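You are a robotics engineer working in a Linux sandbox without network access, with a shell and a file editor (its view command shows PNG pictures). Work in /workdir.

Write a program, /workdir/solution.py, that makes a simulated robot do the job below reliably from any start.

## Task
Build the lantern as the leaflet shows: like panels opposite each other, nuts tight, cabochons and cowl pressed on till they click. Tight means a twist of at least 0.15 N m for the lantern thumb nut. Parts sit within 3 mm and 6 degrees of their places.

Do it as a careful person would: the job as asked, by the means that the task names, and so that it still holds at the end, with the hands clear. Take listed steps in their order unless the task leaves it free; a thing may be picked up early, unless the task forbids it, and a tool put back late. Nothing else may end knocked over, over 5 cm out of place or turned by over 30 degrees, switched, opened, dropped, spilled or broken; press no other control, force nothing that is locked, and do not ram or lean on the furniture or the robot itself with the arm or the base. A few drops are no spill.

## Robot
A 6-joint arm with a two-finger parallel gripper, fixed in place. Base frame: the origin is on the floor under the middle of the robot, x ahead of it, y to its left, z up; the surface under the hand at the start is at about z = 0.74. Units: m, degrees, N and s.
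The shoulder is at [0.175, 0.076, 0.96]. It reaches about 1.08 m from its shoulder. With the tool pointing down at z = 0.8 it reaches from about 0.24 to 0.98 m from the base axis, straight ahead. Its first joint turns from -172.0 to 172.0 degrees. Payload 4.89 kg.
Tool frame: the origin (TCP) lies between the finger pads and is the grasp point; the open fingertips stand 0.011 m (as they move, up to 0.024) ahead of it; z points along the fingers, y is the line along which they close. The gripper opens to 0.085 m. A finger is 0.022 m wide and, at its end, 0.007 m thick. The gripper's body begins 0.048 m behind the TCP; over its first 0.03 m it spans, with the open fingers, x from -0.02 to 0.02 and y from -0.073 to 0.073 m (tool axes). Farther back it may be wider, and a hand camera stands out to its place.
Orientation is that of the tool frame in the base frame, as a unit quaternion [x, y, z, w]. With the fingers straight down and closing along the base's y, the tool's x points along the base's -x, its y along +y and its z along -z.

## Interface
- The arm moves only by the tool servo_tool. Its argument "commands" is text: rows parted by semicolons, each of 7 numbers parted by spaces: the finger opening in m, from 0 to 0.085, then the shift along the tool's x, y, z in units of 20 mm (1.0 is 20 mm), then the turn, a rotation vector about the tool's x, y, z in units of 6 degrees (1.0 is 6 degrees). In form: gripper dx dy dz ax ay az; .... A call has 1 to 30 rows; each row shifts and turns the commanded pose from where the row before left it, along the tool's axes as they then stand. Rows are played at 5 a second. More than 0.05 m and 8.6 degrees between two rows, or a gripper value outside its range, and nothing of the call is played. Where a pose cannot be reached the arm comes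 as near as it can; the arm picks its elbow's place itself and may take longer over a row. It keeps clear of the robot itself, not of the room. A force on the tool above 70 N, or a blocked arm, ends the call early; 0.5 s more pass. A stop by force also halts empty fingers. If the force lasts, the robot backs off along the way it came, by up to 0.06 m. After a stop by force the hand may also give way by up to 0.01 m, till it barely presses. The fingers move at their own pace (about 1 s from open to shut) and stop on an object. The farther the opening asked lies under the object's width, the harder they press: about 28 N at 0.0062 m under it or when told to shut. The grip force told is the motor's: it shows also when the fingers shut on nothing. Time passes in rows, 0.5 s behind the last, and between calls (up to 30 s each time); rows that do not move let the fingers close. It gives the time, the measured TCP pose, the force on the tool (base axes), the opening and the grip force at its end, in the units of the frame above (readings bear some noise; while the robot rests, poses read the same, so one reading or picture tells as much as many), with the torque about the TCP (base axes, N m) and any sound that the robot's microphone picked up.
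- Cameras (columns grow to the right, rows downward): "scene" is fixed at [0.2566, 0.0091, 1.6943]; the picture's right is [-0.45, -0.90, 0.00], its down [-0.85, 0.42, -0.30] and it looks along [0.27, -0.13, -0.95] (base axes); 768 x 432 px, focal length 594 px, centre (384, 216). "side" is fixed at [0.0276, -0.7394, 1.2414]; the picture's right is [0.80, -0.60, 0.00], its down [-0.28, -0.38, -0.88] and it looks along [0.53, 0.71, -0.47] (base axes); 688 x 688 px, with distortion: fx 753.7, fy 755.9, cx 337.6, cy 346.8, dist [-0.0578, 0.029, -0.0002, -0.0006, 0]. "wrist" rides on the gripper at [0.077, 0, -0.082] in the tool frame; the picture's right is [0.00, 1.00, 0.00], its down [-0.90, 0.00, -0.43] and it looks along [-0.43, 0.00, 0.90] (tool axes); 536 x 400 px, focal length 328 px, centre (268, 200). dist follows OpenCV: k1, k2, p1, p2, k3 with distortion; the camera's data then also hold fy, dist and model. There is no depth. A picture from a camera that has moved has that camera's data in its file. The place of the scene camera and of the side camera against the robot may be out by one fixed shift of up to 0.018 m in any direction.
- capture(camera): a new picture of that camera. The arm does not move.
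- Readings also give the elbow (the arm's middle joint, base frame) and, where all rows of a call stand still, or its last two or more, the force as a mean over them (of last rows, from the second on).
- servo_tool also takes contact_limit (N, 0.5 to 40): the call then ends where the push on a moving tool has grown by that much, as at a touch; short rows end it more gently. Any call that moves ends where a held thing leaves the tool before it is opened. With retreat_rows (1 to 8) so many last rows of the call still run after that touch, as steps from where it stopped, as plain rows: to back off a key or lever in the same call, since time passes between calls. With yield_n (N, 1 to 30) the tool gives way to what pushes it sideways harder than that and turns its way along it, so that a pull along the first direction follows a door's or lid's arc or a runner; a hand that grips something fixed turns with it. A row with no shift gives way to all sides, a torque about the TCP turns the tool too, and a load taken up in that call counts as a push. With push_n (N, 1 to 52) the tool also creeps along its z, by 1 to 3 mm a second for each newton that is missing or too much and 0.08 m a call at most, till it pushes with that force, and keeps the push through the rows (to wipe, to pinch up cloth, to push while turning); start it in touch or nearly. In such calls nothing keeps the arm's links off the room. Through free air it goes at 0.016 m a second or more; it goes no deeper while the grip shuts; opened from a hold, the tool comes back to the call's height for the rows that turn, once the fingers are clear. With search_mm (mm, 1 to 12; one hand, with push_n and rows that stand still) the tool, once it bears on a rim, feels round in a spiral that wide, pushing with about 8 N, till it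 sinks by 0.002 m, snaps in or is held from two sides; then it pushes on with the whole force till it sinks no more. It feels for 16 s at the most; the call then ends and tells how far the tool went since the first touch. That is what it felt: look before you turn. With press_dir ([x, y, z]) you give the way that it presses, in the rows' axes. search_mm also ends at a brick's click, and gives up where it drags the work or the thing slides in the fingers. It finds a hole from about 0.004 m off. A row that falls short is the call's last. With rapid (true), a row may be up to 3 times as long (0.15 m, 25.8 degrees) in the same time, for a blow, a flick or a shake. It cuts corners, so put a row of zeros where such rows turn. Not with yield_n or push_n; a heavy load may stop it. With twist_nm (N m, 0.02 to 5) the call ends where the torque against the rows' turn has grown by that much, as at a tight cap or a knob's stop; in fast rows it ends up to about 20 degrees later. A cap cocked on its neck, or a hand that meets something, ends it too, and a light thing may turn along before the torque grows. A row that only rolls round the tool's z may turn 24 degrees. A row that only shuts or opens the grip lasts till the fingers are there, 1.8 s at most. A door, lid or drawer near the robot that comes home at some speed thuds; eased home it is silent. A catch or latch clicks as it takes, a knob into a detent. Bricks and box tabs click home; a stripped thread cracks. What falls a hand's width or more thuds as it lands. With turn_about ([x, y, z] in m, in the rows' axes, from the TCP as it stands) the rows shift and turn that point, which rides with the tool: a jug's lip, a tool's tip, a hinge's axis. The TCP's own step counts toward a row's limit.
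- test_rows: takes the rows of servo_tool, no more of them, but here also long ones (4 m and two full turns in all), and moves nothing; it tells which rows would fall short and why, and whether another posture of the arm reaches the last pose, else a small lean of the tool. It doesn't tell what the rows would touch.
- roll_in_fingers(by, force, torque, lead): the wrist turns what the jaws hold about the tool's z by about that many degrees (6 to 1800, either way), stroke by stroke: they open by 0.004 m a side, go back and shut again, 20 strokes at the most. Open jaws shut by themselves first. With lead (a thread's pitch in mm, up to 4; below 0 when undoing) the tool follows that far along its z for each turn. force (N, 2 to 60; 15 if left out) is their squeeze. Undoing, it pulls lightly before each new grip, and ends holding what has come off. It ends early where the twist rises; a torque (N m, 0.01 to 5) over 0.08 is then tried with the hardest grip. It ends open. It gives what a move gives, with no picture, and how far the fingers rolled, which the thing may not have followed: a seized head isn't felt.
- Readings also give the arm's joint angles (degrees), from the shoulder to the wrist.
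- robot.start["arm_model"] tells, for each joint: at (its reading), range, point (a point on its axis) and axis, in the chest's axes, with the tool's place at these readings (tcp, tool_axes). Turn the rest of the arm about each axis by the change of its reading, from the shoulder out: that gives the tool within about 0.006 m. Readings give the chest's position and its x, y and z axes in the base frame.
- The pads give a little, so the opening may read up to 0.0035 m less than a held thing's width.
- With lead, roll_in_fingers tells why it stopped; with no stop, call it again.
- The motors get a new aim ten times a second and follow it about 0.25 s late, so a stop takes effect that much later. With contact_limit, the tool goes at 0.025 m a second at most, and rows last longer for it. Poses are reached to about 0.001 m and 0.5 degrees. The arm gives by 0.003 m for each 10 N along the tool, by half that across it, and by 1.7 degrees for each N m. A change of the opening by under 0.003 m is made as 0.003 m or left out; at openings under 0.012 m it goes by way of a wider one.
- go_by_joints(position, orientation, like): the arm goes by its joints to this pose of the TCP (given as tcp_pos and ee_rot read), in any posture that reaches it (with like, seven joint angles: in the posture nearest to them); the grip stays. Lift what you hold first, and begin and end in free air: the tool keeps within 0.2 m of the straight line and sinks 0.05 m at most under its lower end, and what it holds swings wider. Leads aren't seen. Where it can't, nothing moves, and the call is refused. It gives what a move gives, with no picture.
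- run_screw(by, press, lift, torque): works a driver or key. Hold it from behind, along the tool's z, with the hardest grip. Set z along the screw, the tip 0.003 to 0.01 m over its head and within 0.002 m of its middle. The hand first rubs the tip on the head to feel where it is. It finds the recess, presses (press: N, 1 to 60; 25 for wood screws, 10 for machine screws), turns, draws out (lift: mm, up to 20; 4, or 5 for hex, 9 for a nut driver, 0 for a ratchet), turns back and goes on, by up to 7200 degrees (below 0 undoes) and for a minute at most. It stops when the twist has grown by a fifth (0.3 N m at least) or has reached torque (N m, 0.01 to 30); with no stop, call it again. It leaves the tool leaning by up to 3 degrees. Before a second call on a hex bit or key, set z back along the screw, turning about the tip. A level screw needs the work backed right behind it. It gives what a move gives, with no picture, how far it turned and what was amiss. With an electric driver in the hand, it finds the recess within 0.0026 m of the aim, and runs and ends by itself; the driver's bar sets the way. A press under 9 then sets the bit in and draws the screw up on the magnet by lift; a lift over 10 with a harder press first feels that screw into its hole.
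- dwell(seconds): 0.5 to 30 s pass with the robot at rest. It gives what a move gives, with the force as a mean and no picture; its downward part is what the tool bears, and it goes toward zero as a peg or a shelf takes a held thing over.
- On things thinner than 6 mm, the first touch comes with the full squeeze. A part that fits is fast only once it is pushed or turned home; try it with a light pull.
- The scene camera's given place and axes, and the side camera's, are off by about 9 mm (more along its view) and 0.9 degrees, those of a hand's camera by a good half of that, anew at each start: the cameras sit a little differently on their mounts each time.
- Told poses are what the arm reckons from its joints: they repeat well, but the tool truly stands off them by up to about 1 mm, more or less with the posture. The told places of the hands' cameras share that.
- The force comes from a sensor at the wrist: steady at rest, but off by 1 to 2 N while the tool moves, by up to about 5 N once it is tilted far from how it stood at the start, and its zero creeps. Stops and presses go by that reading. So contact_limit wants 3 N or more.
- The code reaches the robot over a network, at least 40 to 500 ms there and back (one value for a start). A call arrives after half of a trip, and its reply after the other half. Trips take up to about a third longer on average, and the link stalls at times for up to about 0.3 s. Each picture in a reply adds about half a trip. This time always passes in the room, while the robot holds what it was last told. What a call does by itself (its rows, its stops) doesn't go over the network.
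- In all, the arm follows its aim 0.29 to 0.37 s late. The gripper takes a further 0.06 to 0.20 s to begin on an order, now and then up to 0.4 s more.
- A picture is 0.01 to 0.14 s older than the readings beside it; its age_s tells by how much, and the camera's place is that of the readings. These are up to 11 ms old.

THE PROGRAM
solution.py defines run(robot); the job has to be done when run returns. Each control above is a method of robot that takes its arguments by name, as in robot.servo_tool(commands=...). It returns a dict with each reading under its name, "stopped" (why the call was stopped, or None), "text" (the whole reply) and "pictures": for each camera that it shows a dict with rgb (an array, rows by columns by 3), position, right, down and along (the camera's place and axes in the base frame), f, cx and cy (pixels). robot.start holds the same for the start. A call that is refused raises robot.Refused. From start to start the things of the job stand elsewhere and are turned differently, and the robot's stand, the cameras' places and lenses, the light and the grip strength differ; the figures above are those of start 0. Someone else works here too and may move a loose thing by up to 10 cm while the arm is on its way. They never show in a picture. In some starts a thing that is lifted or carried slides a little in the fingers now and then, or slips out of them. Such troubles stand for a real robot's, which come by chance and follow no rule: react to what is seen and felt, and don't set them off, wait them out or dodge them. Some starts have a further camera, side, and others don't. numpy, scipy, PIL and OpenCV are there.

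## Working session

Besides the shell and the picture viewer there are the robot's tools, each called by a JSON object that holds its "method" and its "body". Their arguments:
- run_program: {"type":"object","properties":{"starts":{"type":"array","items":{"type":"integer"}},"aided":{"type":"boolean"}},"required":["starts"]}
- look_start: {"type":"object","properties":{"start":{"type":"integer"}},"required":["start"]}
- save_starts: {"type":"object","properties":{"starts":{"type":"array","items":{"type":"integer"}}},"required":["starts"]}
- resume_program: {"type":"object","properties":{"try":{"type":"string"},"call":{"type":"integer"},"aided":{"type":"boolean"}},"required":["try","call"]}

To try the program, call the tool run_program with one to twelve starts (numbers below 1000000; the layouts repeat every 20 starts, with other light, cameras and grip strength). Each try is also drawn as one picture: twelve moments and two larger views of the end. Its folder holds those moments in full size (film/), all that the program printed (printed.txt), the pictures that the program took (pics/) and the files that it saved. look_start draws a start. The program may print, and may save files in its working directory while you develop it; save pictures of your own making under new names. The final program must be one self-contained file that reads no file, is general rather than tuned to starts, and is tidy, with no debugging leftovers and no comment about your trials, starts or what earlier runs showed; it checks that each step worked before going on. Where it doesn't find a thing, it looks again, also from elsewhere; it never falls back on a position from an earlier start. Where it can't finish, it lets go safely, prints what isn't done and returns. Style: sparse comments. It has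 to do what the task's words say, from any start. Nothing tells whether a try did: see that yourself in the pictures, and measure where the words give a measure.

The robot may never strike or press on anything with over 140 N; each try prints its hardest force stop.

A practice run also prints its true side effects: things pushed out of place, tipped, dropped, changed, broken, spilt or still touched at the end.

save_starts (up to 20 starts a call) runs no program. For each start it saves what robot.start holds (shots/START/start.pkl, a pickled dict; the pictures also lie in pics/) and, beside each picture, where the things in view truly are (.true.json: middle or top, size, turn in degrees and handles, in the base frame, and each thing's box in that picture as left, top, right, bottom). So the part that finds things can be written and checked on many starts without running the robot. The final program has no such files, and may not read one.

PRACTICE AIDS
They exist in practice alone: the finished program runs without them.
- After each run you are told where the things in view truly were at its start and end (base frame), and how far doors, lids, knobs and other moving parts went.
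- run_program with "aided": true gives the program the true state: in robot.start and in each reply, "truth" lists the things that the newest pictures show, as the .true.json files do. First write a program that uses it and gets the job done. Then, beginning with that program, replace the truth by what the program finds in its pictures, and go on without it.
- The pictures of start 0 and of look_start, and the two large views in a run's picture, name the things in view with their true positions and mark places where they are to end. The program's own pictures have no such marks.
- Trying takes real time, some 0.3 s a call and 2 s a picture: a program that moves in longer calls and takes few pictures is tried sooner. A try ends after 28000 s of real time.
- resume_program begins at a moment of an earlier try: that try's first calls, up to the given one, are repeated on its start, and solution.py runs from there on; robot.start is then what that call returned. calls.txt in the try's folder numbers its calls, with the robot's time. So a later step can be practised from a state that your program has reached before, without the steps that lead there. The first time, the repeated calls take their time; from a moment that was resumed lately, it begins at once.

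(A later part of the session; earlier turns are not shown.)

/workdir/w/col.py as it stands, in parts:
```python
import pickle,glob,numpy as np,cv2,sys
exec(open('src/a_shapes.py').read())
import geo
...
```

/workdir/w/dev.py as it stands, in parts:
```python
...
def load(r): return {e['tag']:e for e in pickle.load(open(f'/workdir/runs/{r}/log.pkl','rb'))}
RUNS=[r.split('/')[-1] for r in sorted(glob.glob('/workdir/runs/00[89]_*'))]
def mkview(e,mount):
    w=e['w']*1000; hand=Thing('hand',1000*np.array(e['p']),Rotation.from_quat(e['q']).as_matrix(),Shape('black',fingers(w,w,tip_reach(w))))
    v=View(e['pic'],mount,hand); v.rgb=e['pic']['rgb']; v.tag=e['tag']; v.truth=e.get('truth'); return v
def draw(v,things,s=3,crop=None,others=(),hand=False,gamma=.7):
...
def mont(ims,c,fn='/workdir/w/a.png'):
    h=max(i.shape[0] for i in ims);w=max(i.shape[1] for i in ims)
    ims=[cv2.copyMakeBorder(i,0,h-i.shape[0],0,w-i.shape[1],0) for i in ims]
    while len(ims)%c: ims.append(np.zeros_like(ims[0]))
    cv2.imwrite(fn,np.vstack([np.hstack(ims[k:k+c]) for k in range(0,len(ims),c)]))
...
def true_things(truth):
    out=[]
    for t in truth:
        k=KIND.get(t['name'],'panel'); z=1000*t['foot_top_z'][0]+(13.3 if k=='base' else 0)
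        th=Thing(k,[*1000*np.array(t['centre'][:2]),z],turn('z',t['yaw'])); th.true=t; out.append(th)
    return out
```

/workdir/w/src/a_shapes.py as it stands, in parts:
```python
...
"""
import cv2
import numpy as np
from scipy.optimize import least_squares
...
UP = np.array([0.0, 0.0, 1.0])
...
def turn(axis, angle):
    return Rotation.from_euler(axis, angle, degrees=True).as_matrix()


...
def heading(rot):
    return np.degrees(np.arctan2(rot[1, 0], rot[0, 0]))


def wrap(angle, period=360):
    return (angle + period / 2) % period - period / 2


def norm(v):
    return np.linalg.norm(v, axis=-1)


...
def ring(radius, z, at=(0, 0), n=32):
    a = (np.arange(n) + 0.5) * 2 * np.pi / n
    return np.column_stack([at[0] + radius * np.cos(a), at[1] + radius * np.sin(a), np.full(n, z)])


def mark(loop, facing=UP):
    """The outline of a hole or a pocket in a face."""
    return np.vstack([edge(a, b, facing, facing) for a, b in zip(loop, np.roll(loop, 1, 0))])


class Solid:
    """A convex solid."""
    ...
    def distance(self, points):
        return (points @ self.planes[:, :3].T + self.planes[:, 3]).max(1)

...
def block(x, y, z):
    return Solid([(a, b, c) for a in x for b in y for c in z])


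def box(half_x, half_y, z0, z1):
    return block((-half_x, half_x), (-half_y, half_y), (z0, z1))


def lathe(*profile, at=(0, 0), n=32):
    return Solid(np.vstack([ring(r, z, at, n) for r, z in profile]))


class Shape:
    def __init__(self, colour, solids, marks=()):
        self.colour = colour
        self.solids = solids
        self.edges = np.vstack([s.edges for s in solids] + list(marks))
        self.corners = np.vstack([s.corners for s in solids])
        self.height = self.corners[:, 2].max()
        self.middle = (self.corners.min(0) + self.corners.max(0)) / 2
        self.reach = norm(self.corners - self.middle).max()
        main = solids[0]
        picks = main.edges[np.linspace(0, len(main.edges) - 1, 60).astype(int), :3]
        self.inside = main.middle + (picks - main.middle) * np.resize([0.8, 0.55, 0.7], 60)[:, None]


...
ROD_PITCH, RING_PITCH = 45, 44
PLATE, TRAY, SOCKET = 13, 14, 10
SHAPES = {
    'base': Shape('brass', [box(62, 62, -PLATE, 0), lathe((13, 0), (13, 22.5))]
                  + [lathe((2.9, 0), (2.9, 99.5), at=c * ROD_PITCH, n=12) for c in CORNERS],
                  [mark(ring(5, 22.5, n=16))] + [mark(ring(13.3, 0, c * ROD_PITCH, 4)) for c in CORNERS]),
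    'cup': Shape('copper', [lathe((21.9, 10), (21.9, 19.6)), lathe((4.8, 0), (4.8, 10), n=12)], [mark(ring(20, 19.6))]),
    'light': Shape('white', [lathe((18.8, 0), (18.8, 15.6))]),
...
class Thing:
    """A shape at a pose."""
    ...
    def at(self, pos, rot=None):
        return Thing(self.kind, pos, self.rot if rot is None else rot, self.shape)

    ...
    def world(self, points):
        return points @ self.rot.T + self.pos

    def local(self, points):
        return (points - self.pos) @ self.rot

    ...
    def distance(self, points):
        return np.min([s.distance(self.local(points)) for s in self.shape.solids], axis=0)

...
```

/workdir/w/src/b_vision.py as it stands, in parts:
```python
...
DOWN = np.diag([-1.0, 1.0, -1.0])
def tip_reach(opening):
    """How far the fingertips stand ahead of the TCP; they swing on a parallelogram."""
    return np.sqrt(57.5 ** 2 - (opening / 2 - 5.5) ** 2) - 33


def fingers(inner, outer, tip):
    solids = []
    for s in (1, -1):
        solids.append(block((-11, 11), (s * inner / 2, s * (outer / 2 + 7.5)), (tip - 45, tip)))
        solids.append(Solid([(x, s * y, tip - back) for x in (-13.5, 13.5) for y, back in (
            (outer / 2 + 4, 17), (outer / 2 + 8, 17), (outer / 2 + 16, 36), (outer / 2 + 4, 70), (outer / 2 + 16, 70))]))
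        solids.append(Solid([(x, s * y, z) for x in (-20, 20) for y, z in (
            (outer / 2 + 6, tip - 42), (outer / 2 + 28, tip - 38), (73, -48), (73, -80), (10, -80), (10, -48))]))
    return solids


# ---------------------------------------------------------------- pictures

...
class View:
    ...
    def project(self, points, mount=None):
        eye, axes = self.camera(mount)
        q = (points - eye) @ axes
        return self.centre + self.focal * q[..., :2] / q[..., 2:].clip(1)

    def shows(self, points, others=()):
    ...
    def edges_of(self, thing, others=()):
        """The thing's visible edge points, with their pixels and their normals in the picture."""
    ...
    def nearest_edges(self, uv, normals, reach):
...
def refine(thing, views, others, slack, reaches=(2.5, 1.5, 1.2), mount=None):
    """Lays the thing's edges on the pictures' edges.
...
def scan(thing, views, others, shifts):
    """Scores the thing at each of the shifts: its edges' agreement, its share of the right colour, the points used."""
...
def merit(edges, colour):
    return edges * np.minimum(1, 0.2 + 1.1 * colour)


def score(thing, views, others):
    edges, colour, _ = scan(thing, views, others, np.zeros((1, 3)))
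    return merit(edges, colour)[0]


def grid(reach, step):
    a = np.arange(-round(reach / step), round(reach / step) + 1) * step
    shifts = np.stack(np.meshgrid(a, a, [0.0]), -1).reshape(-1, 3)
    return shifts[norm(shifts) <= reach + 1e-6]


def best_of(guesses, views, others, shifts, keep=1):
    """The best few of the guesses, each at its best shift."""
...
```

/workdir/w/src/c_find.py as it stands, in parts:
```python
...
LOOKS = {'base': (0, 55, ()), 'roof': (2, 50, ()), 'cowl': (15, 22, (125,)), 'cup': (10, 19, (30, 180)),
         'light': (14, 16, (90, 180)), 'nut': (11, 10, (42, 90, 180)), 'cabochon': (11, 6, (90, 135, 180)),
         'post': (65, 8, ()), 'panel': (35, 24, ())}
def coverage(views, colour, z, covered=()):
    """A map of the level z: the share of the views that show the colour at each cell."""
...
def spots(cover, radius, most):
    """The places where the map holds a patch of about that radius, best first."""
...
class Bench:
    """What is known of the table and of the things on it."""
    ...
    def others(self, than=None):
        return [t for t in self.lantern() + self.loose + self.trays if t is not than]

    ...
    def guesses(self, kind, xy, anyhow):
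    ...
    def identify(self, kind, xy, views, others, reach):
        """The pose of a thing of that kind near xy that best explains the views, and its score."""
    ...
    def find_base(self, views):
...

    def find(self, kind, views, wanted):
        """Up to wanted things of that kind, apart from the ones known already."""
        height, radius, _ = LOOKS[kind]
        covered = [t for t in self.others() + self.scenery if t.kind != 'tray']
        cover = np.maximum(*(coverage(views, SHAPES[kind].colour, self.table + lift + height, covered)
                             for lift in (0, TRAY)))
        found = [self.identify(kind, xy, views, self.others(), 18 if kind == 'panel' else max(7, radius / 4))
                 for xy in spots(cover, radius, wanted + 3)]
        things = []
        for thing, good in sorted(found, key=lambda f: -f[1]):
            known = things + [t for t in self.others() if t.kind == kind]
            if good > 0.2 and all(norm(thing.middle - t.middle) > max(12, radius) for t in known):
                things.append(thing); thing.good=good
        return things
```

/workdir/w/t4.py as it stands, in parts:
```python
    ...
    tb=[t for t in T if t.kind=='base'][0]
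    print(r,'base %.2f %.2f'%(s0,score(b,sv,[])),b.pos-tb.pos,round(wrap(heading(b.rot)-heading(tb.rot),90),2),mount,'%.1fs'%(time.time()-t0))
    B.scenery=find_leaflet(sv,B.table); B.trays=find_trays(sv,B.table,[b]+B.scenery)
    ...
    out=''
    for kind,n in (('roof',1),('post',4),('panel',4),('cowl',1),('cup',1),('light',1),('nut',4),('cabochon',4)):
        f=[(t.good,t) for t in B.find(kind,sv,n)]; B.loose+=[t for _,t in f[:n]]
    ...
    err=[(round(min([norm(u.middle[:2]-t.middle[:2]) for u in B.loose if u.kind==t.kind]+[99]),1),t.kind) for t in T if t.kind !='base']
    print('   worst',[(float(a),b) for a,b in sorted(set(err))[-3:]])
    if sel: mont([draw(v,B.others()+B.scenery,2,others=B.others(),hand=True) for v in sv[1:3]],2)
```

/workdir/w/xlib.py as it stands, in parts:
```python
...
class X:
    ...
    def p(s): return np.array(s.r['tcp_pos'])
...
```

```bash
cd /workdir/w; cat > t5.py <<'E'
exec(open('/workdir/w/dev.py').read())
for r in ('008_start5','009_start12','009_start8','009_start7'):
    L=load(r); print(r,[(k,[ (t['centre'],t['yaw']) for t in e['truth'] if 'base' in t['name']]) for k,e in L.items() if k in('svA0','svB2','cal4')],[t for t in L['svA0']['truth'] if 'cup' in t['name']])
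ims=[]
for r in ('008_start5','009_start8'):
    L=load(r); mount=np.zeros(6); V={k:mkview(L[k],mount) for k in L if k.startswith(('sv','cal'))}
    B=Bench(); b=B.find_base([V[k] for k in('svA0','svA1','svA2')]); print(b.pos); b=b.at([*b.pos[:2],753.3])
    for rr in ((12,8,6,4,2.5,1.5,1.2,1.2),(2.5,1.5,1.2,1.2)):
        b=refine(b,list(V.values()),[],[8,8,1,0,0,3],rr,mount); print(b.pos,heading(b.rot),mount,[round(float(score(b,[v],[])),2) for v in V.values()])
    c=[t for t in true_things(L['svA0']['truth']) if t.kind=='cup'][0]
    ims+=[draw(V[k],[b],2,(b.middle,90)) for k in('svA1','cal2','cal3','cal4')] if r[-1]=='5' else [draw(V[k],[c],6,(c.middle,30)) for k in('svA0','svA1','svB1','svB2')]
mont(ims,4)
E
export OMP_NUM_THREADS=1 OPENBLAS_NUM_THREADS=1; python t5.py
```

```text
008_start5 [('svA0', [([0.525, -0.104, 0.796], -74.0)]), ('svB2', [([0.525, -0.104, 0.796], -74.0)]), ('cal4', [([0.525, -0.104, 0.796], -74.0)])] [{'name': 'candle cup', 'centre': [0.542, -0.438, 0.754], 'size': [0.044, 0.044, 0.02], 'yaw': -90.0, 'tilt': 0, 'foot_top_z': [0.744, 0.764]}]
009_start12 [('svA0', [([0.465, -0.107, 0.796], -84.0)]), ('svB2', [([0.465, -0.107, 0.796], -84.0)]), ('cal4', [([0.465, -0.107, 0.796], -84.0)])] [{'name': 'candle cup', 'centre': [0.492, -0.438, 0.754], 'size': [0.044, 0.044, 0.02], 'yaw': -90.0, 'tilt': 0, 'foot_top_z': [0.744, 0.764]}]
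009_start8 [('svA0', [([0.704, -0.262, 0.796], -119.0)]), ('svB2', [([0.704, -0.262, 0.796], -119.0)]), ('cal4', [([0.704, -0.262, 0.796], -119.0)])] [{'name': 'candle cup', 'centre': [0.691, -0.586, 0.754], 'size': [0.044, 0.044, 0.02], 'yaw': -89.0, 'tilt': 0, 'foot_top_z': [0.744, 0.764]}]
009_start7 [('svA0', [([0.667, -0.206, 0.796], -176.0)]), ('svB2', [([0.667, -0.206, 0.796], -176.0)]), ('cal4', [([0.667, -0.206, 0.796], -176.0)])] [{'name': 'candle cup', 'centre': [0.692, -0.538, 0.754], 'size': [0.044, 0.044, 0.02], 'yaw': -90.0, 'tilt': 0, 'foot_top_z': [0.744, 0.764]}]
[519.99 -91.89 754.63]
[522.44 -97.16 753.42] 16.396808477159084 [-1.78 -5.46  1.96 -0.95 -0.39 -0.3 ] [0.65, 0.67, 0.68, 0.77, 0.61, 0.68, 0.69, 0.76, 0.09, 0.05, 0.67]
[522.52 -97.22 753.44] 16.411794247188283 [-1.88 -5.42  1.98 -0.95 -0.39 -0.3 ] [0.65, 0.67, 0.68, 0.78, 0.61, 0.69, 0.69, 0.76, 0.09, 0.05, 0.67]
[ 703.05 -256.54  750.7 ]
[ 703.17 -261.82  752.56] 61.213993568708325 [-1.02 -2.66 -0.42 -0.44 -0.43 -0.  ] [0.62, 0.6, 0.49, 0.55, 0.67, 0.62, 0.68, 0.76, 0.74, 0.71, 0.67]
[ 703.17 -261.83  752.51] 61.212023221423095 [-1.03 -2.67 -0.38 -0.44 -0.43 -0.  ] [0.62, 0.6, 0.49, 0.55, 0.67, 0.62, 0.68, 0.76, 0.74, 0.71, 0.67]
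```

View /workdir/w/a.png

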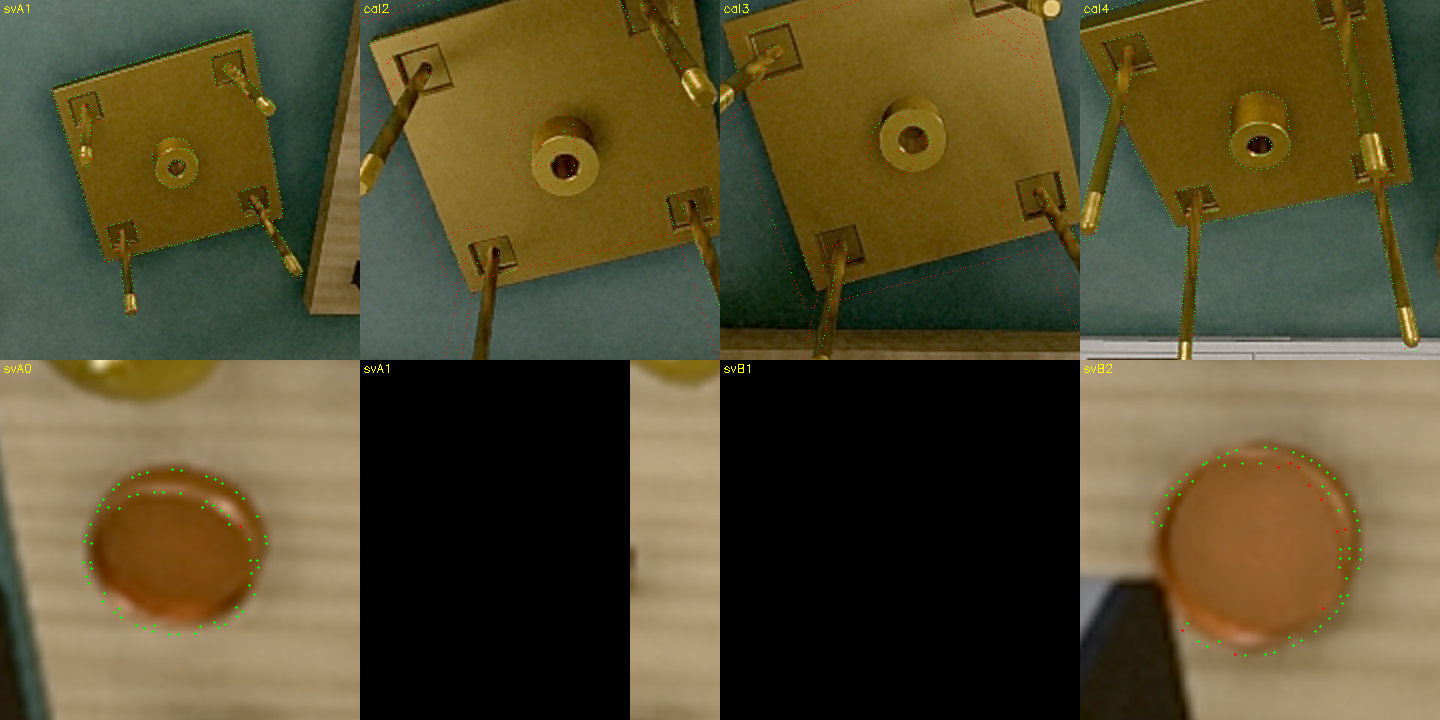

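```bash
cd /workdir/w; python - <<'E'
import pickle
for s in range(20):
    st=pickle.load(open(f'/workdir/shots/{s}/start.pkl','rb')); p=st['pictures']['wrist']
    print(s,p['rgb'].shape,{k:v for k,v in p.items() if k not in('rgb','position','right','down','along')},st['tcp_pos'],st['ee_rot'],st['joint angles'][-1],st.get("joints allow a turn about the tool's z of"))
print([ (j['range']) for j in st['arm_model']['joints']] if 'joints' in st['arm_model'] else st['arm_model'])
print(st.keys())
E
```

```text
0 (400, 536, 3) {'f': 327.8, 'cx': 268.0, 'cy': 200.0, 'age_s': 0.025} [0.4461, -0.3382, 1.0376] [0.0, 1.0, 0.0, 0.0] -56.3 None
1 (400, 536, 3) {'f': 327.8, 'cx': 268.0, 'cy': 200.0, 'age_s': 0.084} [0.4461, -0.0062, 0.994] [-0.001, 1.0, -0.001, 0.001] -21.2 None
2 (400, 536, 3) {'f': 327.8, 'cx': 268.0, 'cy': 200.0, 'age_s': 0.034} [0.539, 0.0427, 1.0431] [0.0, 1.0, 0.0, 0.0] -11.1 None
3 (400, 536, 3) {'f': 327.8, 'cx': 268.0, 'cy': 200.0, 'age_s': 0.017} [0.5347, 0.1299, 1.0655] [0.0, 1.0, 0.0, 0.0] -0.5 None
4 (400, 536, 3) {'f': 327.8, 'cx': 268.0, 'cy': 200.0, 'age_s': 0.019} [0.5701, 0.0302, 1.0265] [-0.001, 1.0, 0.0, 0.0] -11.9 None
5 (400, 536, 3) {'f': 327.8, 'cx': 268.0, 'cy': 200.0, 'age_s': 0.095} [0.6321, -0.0407, 1.0652] [0.0, 1.0, 0.0, -0.001] -17.6 None
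6 (400, 536, 3) {'f': 327.8, 'cx': 268.0, 'cy': 200.0, 'age_s': 0.025} [0.5253, -0.3327, 1.0834] [-0.001, 1.0, 0.0, 0.0] -49.2 None
7 (400, 536, 3) {'f': 327.8, 'cx': 268.0, 'cy': 200.0, 'age_s': 0.101} [0.2057, -0.3929, 0.9892] [-0.001, 1.0, 0.001, 0.0] -88.4 None
8 (400, 536, 3) {'f': 327.8, 'cx': 268.0, 'cy': 200.0, 'age_s': 0.026} [0.4233, -0.4606, 0.9858] [-0.001, 1.0, 0.0, -0.001] -65.0 None
9 (400, 536, 3) {'f': 327.8, 'cx': 268.0, 'cy': 200.0, 'age_s': 0.025} [0.5426, 0.3394, 1.0697] [0.0, 1.0, 0.0, 0.001] 21.9 None
10 (400, 536, 3) {'f': 327.8, 'cx': 268.0, 'cy': 200.0, 'age_s': 0.045} [0.2879, -0.3679, 1.0089] [-0.001, 1.0, 0.0, 0.0] -76.3 None
11 (400, 536, 3) {'f': 327.8, 'cx': 268.0, 'cy': 200.0, 'age_s': 0.044} [0.312, -0.5182, 0.9869] [0.0, 1.0, 0.0, 0.0] -77.5 None
12 (400, 536, 3) {'f': 327.8, 'cx': 268.0, 'cy': 200.0, 'age_s': 0.019} [0.5522, 0.0949, 0.9974] [-0.001, 1.0, 0.0, 0.0] -4.7 None
13 (400, 536, 3) {'f': 327.8, 'cx': 268.0, 'cy': 200.0, 'age_s': 0.093} [0.508, -0.3105, 1.0177] [0.0, 1.0, 0.0, 0.0] -49.0 None
14 (400, 536, 3) {'f': 327.8, 'cx': 268.0, 'cy': 200.0, 'age_s': 0.023} [0.4654, -0.2935, 1.0798] [0.002, 1.0, -0.002, 0.0] -51.1 None
15 (400, 536, 3) {'f': 327.8, 'cx': 268.0, 'cy': 200.0, 'age_s': 0.028} [0.555, -0.0791, 1.0819] [0.0, 1.0, 0.0, 0.0] -24.6 None
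16 (400, 536, 3) {'f': 327.8, 'cx': 268.0, 'cy': 200.0, 'age_s': 0.085} [0.3925, -0.4699, 1.054] [-0.001, 1.0, 0.0, 0.0] -68.2 None
17 (400, 536, 3) {'f': 327.8, 'cx': 268.0, 'cy': 200.0, 'age_s': 0.022} [0.315, -0.558, 1.0166] [0.0, 1.0, 0.0, 0.0] -78.0 None
18 (400, 536, 3) {'f': 327.8, 'cx': 268.0, 'cy': 200.0, 'age_s': 0.034} [0.2797, -0.5193, 1.017] [-0.002, 1.0, -0.002, -0.001] -80.9 None
19 (400, 536, 3) {'f': 327.8, 'cx': 268.0, 'cy': 200.0, 'age_s': 0.03} [0.4767, -0.0412, 1.03] [-0.003, 1.0, -0.003, 0.001] -24.4 None
{'at': [-24.2, -11.01, 0.0, 116.61, 105.78, 90.22, -24.43], 'range': [[-170.0, 170.0], [-95.0, 112.0], [0.0, 0.0], [2.0, 164.0], [-66.0, 273.0], [-170.0, 170.0], [-175.0, 175.0]], 'point': [[0.06, 0.0, 0.0], [0.1166, 0.1259, 0.0], [0.1166, 0.1259, 0.0], [-0.0111, 0.0397, 0.4172], [0.3332, -0.1151, 0.3118], [0.3853, 0.0007, 0.3118], [0.4766, -0.0408, 0.2121]], 'axis': [[0.0, 0.0, 1.0], [0.4099, 0.9121, 0.0], [0.0, 0.0, 0.0], [0.4099, 0.9121, 0.0], [-0.4099, -0.9121, 0.0], [-0.9121, 0.4099, -0.0031], [0.0013, -0.0048, -1.0]], 'slides': [False, False, False, False, False, False, False], 'tcp': [0.4768, -0.0414, 0.07], 'tool_axes': [[-1.0, -0.004, -0.0013], [-0.004, 1.0, -0.0048], [0.0013, -0.0048, -1.0]]}
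dict_keys(['stopped', 'text', 't', 'tcp_pos', 'ee_rot', 'ft_force', 'ft_torque', 'width', 'grasp_force', 'joint angles', 'elbow', 'chest position', 'chest axes', 'pictures', 'arm_model'])
```

```bash
cd /workdir/w; cat >> src/b_vision.py <<'E'
def calibrate(base, views):
    """Fits the camera's mount to views of the base from several sides. Returns the base's pose."""
    mount, marks, sightings = views[0].mount, base.shape.corners[::5], []
    for view in views:
        if view.shows(base.world(marks)).mean() > 0.7:
            guess = best_of([base.at(base.pos, turn('z', a) @ base.rot) for a in (-1.5, 0, 1.5)], [view], [], grid(36, 1.5))[0]
            seen = refine(guess, [view], [], [3, 3, 10, 1, 1, 1], (8, 6, 4, 2.5, 1.5))
            if score(seen, [view], []) > 0.3:
                sightings.append((view, view.project(seen.world(marks))))

    def misses(x):
        points = base.at(base.pos + x[:3], turn('z', x[3]) @ base.rot).world(marks)
        return np.concatenate([(v.project(points, x[4:]) - uv).ravel() for v, uv in sightings] + [x[4:7] / 2, x[7:] * 4])

    x = least_squares(misses, np.r_[0, 0, 0, 0, mount], loss='soft_l1').x
    mount[:] = x[4:]
    base = base.at(base.pos + x[:3], turn('z', x[3]) @ base.rot)
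    return refine(base, views, [], [2, 2, 2, 0, 0, 1], (2.5, 1.5, 1.2, 1.2, 1.2), mount)


E
cat > t6.py <<'E'
exec(open('/workdir/w/dev.py').read())
M={}
for r in RUNS:
    L=load(r); mount=np.zeros(6); V={k:mkview(L[k],mount) for k in L if k.startswith(('sv','cal'))}; vs=list(V.values())
    B=Bench(); t0=time.time(); b=B.find_base(vs[:3]); b=calibrate(b,vs); tb=[t for t in true_things(L['svA1']['truth']) if t.kind=='base'][0]
    M[r]=(mount.copy(),b.pos,b.rot)
    # extra lens terms
    ms=[]
    for v in vs:
        P,uv,n=v.edges_of(b); f,g=v.nearest_edges(uv,n,1.5); ms.append((v,b.local(P[g]),f[g],n[g]))
    def res(x):
        bb=b.at(b.pos+x[:3],turn('z',x[3])@b.rot); o=[]
        for v,P,f,n in ms:
            q=(v.project(bb.world(P),mount+x[4:10])-v.centre)/v.focal; q=q*(1+x[10]/100+x[11]/100*(q*q).sum(1)[:,None])
            o.append(((q*v.focal+v.centre-f)*n).sum(1))
        return np.concatenate(o)
    s=least_squares(res,np.zeros(12),loss='cauchy',f_scale=.4)
    print(r[4:],b.pos-tb.pos,round(wrap(heading(b.rot)-heading(tb.rot),90),2),mount,'minscore %.2f'%min(score(b,[v],[]) for v in vs if len(v.edges_of(b)[0])>100),'%.1fs'%(time.time()-t0),'| f,k1',s.x[10:],'res %.3f %.3f'%(np.median(abs(res(0*s.x))),np.median(abs(s.fun))))
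pickle.dump(M,open('mounts.pkl','wb'))
E
export OMP_NUM_THREADS=1 OPENBLAS_NUM_THREADS=1; python t6.py
```

```text
start1 [-0.36  0.02  0.92] 0.02 [ 2.45 -2.79 -4.38  0.38  0.42  0.53] minscore 0.55 2.4s | f,k1 [-0.05  0.51] res 0.250 0.277
start2 [ 0.35 -0.14  0.62] 0.12 [ 1.32  6.1  -4.97  0.48  0.04  0.02] minscore 0.63 2.2s | f,k1 [0.43 0.05] res 0.250 0.283
start3 [ 0.37 -0.47  0.03] 0.32 [ 3.08  0.16 -7.68 -0.43  0.31 -0.09] minscore 0.62 2.2s | f,k1 [ 0.4 -0.1] res 0.250 0.300
start4 [-0.53  0.24 -0.05] 0.39 [ 1.06 -0.72 10.07  0.39  0.19 -0.31] minscore 0.65 2.2s | f,k1 [0.52 0.05] res 0.250 0.278
start5 [-0.59 -0.27  0.19] 0.38 [-8.91 -3.37  2.16 -0.92 -0.39 -0.3 ] minscore 0.61 2.2s | f,k1 [0.78 0.18] res 0.250 0.279
start6 [-0.14  0.64  0.32] 0.35 [-1.8  -1.64  9.14  0.01  0.51  0.22] minscore 0.65 2.5s | f,k1 [0.13 0.08] res 0.250 0.267
start10 [-0.11  0.3  -0.3 ] 0.46 [-1.09 -3.36 13.39 -0.07 -0.23 -0.27] minscore 0.54 2.3s | f,k1 [ 0.25 -0.32] res 0.250 0.341
start11 [ 0.07 -0.52 -0.01] 0.11 [-2.08 -1.72 -3.47 -0.66 -0.48 -0.22] minscore 0.52 2.2s | f,k1 [ 0.5  -0.21] res 0.250 0.286
start12 [0.39 1.18 0.09] 0.42 [-6.53 -5.66  4.15  0.18  0.05 -0.21] minscore 0.57 2.2s | f,k1 [ 0.24 -0.18] res 0.500 0.403
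start13 [-0.27  0.82  0.68] 0.2 [-4.52  1.19 -9.8  -0.21 -0.23  0.72] minscore 0.49 2.4s | f,k1 [0.17 0.25] res 0.250 0.336
start15 [0.2  0.14 0.31] 0.12 [ 2.55 -0.91  6.9  -0.22  0.08 -0.18] minscore 0.65 2.2s | f,k1 [ 0.47 -0.09] res 0.250 0.289
start19 [-0.16 -0.44 -0.35] 0.4 [-2.02 -2.82  3.53 -0.03  0.36  0.14] minscore 0.50 2.3s | f,k1 [0.65 0.26] res 0.250 0.311
start21 [0.38 0.21 0.79] 0.02 [ 2.97 -3.14 -3.97 -0.14  0.33 -0.05] minscore 0.54 2.5s | f,k1 [0.2  0.48] res 0.250 0.280
start7 [-0.44  0.71 -0.03] 0.2 [  1.55  -3.8  -10.56  -0.16  -0.5    0.34] minscore 0.48 2.3s | f,k1 [0.19 0.32] res 0.250 0.319
start8 [-0.84  0.17 -0.83] 0.22 [-1.02 -2.69 -0.37 -0.43 -0.43 -0.01] minscore 0.49 2.1s | f,k1 [0.08 0.37] res 0.250 0.285
start9 [ 0.83  0.18 -0.01] 0.31 [ 4.24 -0.87  3.59  0.15  0.22  0.1 ] minscore 0.61 2.1s | f,k1 [ 0.52 -0.17] res 0.250 0.276
```

```bash
cd /workdir/w; python - <<'E'
s=open('src/a_shapes.py').read()
s=s.replace("PLATE, TRAY, SOCKET = 13, 14, 10","PLATE, TRAY, SOCKET = 14, 14, 10")
s=s.replace("[box(62, 62, -PLATE, 0), lathe((13, 0), (13, 22.5))]","[box(62.1, 62.1, -PLATE, -0.6), lathe((13, -0.6), (13, 21.9))]")
s=s.replace("lathe((2.9, 0), (2.9, 99.5), at","lathe((2.9, -0.6), (2.9, 98.9), at")
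s=s.replace("[mark(ring(5, 22.5, n=16))] + [mark(ring(13.3, 0, c","[mark(ring(5, 21.9, n=16))] + [mark(ring(13.3, -0.6, c")
s=s.replace("""        self.height = self.corners[:, 2].max()
""","""        self.skin = self.edges[np.unique(self.edges[:, :3] // 2.5, axis=0, return_index=True)[1], :3]
""")
open('src/a_shapes.py','w').write(s)
s=open('src/b_vision.py').read()
a=s.index("def fingers("); b=s.index("# ---------------------------------------------------------------- pictures")
s=s[:a]+'''def tool(yaw, tilt=0):
    """The tool's axes; a tilt over 0 raises the camera's side."""
    return turn('z', yaw) @ DOWN @ turn('y', tilt)


def finger_corners(inner, outer):
    tip, y = tip_reach(inner), outer / 2
    parts = [(11, [(inner / 2, tip), (y + 7.5, tip), (y + 7.5, tip - 46), (inner / 2, tip - 46)]),
             (9, [(y + 6, tip - 13), (y + 9, tip - 15), (y + 14, tip - 38), (y + 6, tip - 46)]),
             (19, [(y + 4, tip - 48), (y + 20, tip - 40), (y + 27, tip - 46), (73, -48), (73, -80), (y + 4, -80)])]
    return [np.array([(x, side * y, z) for x in (-half, half) for y, z in outline])
            for half, outline in parts for side in (1, -1)]


@cache
def fingers(opening):
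    return Shape('black', [Solid(c) for c in finger_corners(opening, opening)])


@cache
def swept_hand(inner, outer):
    """The room that the hand takes up as it comes in along its z and closes from outer to inner."""
    solids = [Solid(np.vstack([c, c - 60 * UP])) for c in finger_corners(inner, outer)]
    return Shape('black', solids + [box(20, 73, -110, -48), lathe((62, -330), (62, -120), (40, -72), n=12),
                                    block((30, 100), (-32, 32), (-130, -62))])


def clearance(hand, things):
    gaps = [50]
    for thing in things:
        if norm(thing.middle - hand.middle) < thing.shape.reach + hand.shape.reach:
            gaps.append(hand.distance(thing.world(thing.shape.skin)).min())
            gaps.append(thing.distance(hand.world(hand.shape.corners)).min())
    return min(gaps)


'''+s[b:]
s=s.replace("solids = []\n","")
open('src/b_vision.py','w').write(s)
s=open('src/a_shapes.py').read().replace("import cv2\n","from functools import cache\n\nimport cv2\n"); open('src/a_shapes.py','w').write(s)
s=open('dev.py').read().replace("Shape('black',fingers(w,w,tip_reach(w)))","fingers(round(w))").replace("13.3 if k","14 if k"); open('dev.py','w').write(s)
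s=open('src/c_find.py').read()
s=s.replace("'light': (14, 16, (90, 180))","'light': (14, 16, (90,))")
s=s.replace("""        height, radius, _ = LOOKS[kind]
        covered = [t for t in self.others() + self.scenery if t.kind != 'tray']
        cover = np.maximum(*(coverage(views, SHAPES[kind].colour, self.table + lift + height, covered)
                             for lift in (0, TRAY)))
        found = [self.identify(kind, xy, views, self.others(), 18 if kind == 'panel' else max(7, radius / 4))
                 for xy in spots(cover, radius, wanted + 3)]
""","""        height, radius, _ = LOOKS[kind]
        if kind == 'panel':
            places = self.slots(views, wanted + 3)
        else:
            covered = [t for t in self.others() + self.scenery if t.kind != 'tray']
            cover = [coverage(views, SHAPES[kind].colour, self.table + z + height, covered) for z in (0, TRAY)]
            places = spots(np.maximum(*cover), radius, wanted + 3)
        found = [self.identify(kind, xy, views, self.others(), max(7, radius / 4)) for xy in places]
""")
s=s.replace("""    def find(self, kind""","""    def slots(self, views, most):
        \"\"\"Where panels seem to stand on the trays. They are too thin to be found by their colour.\"\"\"
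        places, merits = [], []
        steps = np.stack(np.meshgrid(np.arange(-108, 109, 4), np.arange(-130, 131, 1.5), [0]), -1).reshape(-1, 3)
        for tray in self.trays:
            for guess in self.guesses('panel', tray.pos[:2], False):
                shifts = steps @ guess.rot.T
                merits.extend(merit(*scan(guess, views, [tray], shifts)[:2]))
                places.extend(guess.pos[:2] + shifts[:, :2])
        places, merits, best = np.array(places), np.array(merits), []
        while len(best) < most and merits.any():
            best.append(places[merits.argmax()])
            merits[norm(places - best[-1]) < 35] = 0
        return best

    def find(self, kind""")
open('src/c_find.py','w').write(s)
s=open('t4.py').read()
s=s.replace("b=b.at([*b.pos[:2],753.3])\n    b=refine(b,list(V.values()),[],[8,8,1,0,0,3],(12,8,6,4,2.5,1.5,1.2,1.2),mount);","b=calibrate(b,list(V.values()));")
s=s.replace("(('roof',1),('post',4),('panel',4),('cowl',1),('cup',1),('light',1),('nut',4),('cabochon',4))","(('roof',1),('post',4),('panel',4))")
s=s.replace("if t.kind!='base'","if t.kind in('roof','post','panel')").replace("    print(r,'base","    if sel: print(r,'base").replace("print('   worst',","print('   worst',r,'yaw roof',[round(float(wrap(heading(u.rot)-heading(t.rot),90)),2) for t in T[:16] for u in B.loose if t.kind==u.kind=='roof'],")
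open('t4.py','w').write(s)
E
export OMP_NUM_THREADS=1 OPENBLAS_NUM_THREADS=1; python t4.py | paste - - | cut -c1-230
```

```text
   roof:.79 post:.70,.69,.68,.66 panel:.81,.81,.80,.79|.40,.35,.25 6.9s	   worst 008_start1 yaw roof [-0.1] [(99.0, 'cup'), (99.0, 'light'), (99.0, 'nut')]
   roof:.82 post:.76,.75,.69,.66 panel:.79,.79,.61,.41|.36,.28,.25 6.7s	   worst 008_start2 yaw roof [-0.02] [(99.0, 'cup'), (99.0, 'light'), (99.0, 'nut')]
   roof:.76 post:.72,.66,.65,.63|.42,.36 panel:.83,.82,.65,.55|.33,.25,.22 6.5s	   worst 008_start3 yaw roof [-0.27] [(99.0, 'cup'), (99.0, 'light'), (99.0, 'nut')]
   roof:.78 post:.70,.70,.65,.64|.22 panel:.82,.79,.75,.68|.29,.29 6.6s	   worst 008_start4 yaw roof [-0.16] [(99.0, 'cup'), (99.0, 'light'), (99.0, 'nut')]
   roof:.83 post:.77,.71,.69 panel:.83,.79,.78,.41|.39,.32,.28 6.2s	   worst 008_start5 yaw roof [0.1] [(99.0, 'cup'), (99.0, 'light'), (99.0, 'nut')]
   roof:.82 post:.74,.73,.71,.69 panel:.85,.84,.82,.81|.46,.36 6.7s	   worst 008_start6 yaw roof [0.22] [(99.0, 'cup'), (99.0, 'light'), (99.0, 'nut')]
   roof:.76 post:.69,.68,.61,.59 panel:.77,.76,.57,.56|.40,.31,.26 6.5s	   worst 009_start10 yaw roof [0.07] [(99.0, 'cup'), (99.0, 'light'), (99.0, 'nut')]
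   roof:.76 post:.72,.65,.59,.58 panel:.74,.71,.65,.59|.39,.33 6.5s	   worst 009_start11 yaw roof [-0.07] [(99.0, 'cup'), (99.0, 'light'), (99.0, 'nut')]
   roof:.72 post:.63,.61,.60,.56 panel:.83,.62,.56,.27|.24 6.2s	   worst 009_start12 yaw roof [0.54] [(99.0, 'cup'), (99.0, 'light'), (99.0, 'nut')]
   roof:.77 post:.69,.68,.68,.65|.22 panel:.80,.80,.79,.78|.44,.34,.25 6.7s	   worst 009_start13 yaw roof [-0.02] [(99.0, 'cup'), (99.0, 'light'), (99.0, 'nut')]
   roof:.80 post:.69,.68,.67,.66 panel:.82,.81,.62,.58|.43,.35,.27 6.7s	   worst 009_start15 yaw roof [-0.13] [(99.0, 'cup'), (99.0, 'light'), (99.0, 'nut')]
   roof:.84 post:.71,.71,.69,.66 panel:.82,.79,.68,.66|.46,.39,.34 6.4s	   worst 009_start19 yaw roof [-0.07] [(99.0, 'cup'), (99.0, 'light'), (99.0, 'nut')]
   roof:.79 post:.70,.68,.67,.66 panel:.83,.81,.80,.79|.46,.32,.29 6.9s	   worst 009_start21 yaw roof [-0.03] [(99.0, 'cup'), (99.0, 'light'), (99.0, 'nut')]
   roof:.74 post:.74,.70,.68,.32 panel:.81,.80,.66,.52|.34,.22 6.7s	   worst 009_start7 yaw roof [-0.45] [(99.0, 'cup'), (99.0, 'light'), (99.0, 'nut')]
   roof:.76 post:.67,.66,.66,.55 panel:.82,.80,.58,.56|.39,.25,.25 7.2s	   worst 009_start8 yaw roof [-0.24] [(99.0, 'cup'), (99.0, 'light'), (99.0, 'nut')]
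   roof:.80 post:.73,.70,.64,.58 panel:.81,.79,.72,.70|.35,.32,.26 6.8s	   worst 009_start9 yaw roof [-0.32] [(99.0, 'cup'), (99.0, 'light'), (99.0, 'nut')]
```

```bash
cd /workdir/w; export OMP_NUM_THREADS=1 OPENBLAS_NUM_THREADS=1; python t6.py >/dev/null; cat > t7.py <<'E'
exec(open('/workdir/w/dev.py').read())
M=pickle.load(open('mounts.pkl','rb')); S=SHAPES['base']; out=[]
plate=Shape('brass',S.solids[:1]); rods=Shape('brass',S.solids[2:])
for r in RUNS:
    L=load(r); mount,pos,rot=M[r]; vs=[mkview(L[k],mount) for k in L if k.startswith(('cal'))]; b=Thing('base',pos,rot); o=[]
    for sh in (plate,rods):
        t=refine(Thing('base',pos,rot,sh),vs,[],[2,2,0,0,0,2],(2,1.5,1.2)); o+=[*(t.pos-pos)[:2],wrap(heading(t.rot)-heading(rot))]
    tb=[t for t in true_things(L['svA1']['truth']) if t.kind=='base'][0]
    out.append(o+[heading(rot)%1,pos[2]]); 
print(np.array(out)); print(np.mean(out,0))
E
python t7.py
```

```text
[[  0.09   0.01   0.04  -0.04   0.04  -0.06   1.   754.65]
 [  0.15  -0.04   0.    -0.13   0.11  -0.05   0.13 754.5 ]
 [  0.07   0.07  -0.03  -0.05  -0.01  -0.02   0.33 753.94]
 [ -0.02   0.13  -0.01  -0.01  -0.09  -0.04   0.39 753.84]
 [  0.04   0.12  -0.01  -0.04  -0.04   0.     0.4  753.99]
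 [  0.11   0.08   0.03  -0.02  -0.06   0.04   0.35 754.18]
 [  0.02   0.05   0.02  -0.23   0.06  -0.12   0.46 753.64]
 [  0.04   0.05   0.02  -0.18  -0.04  -0.11   0.11 753.85]
 [  0.08   0.14   0.01  -0.19   0.    -0.11   0.42 753.95]
 [  0.03   0.05   0.02  -0.13  -0.03  -0.12   0.2  754.51]
 [  0.14   0.06  -0.05  -0.08   0.01  -0.03   0.12 754.13]
 [  0.14  -0.18   0.01  -0.04   0.22   0.     0.4  753.45]
 [  0.1    0.08   0.05  -0.03  -0.02  -0.02   0.01 754.59]
 [  0.07   0.06   0.01   0.07  -0.14   0.02   0.19 753.71]
 [  0.08   0.02   0.    -0.09   0.03  -0.03   0.22 753.05]
 [  0.12   0.08   0.03  -0.12  -0.06  -0.03   0.32 753.82]]
[  0.08   0.05   0.01  -0.08   0.    -0.04   0.32 753.99]
```

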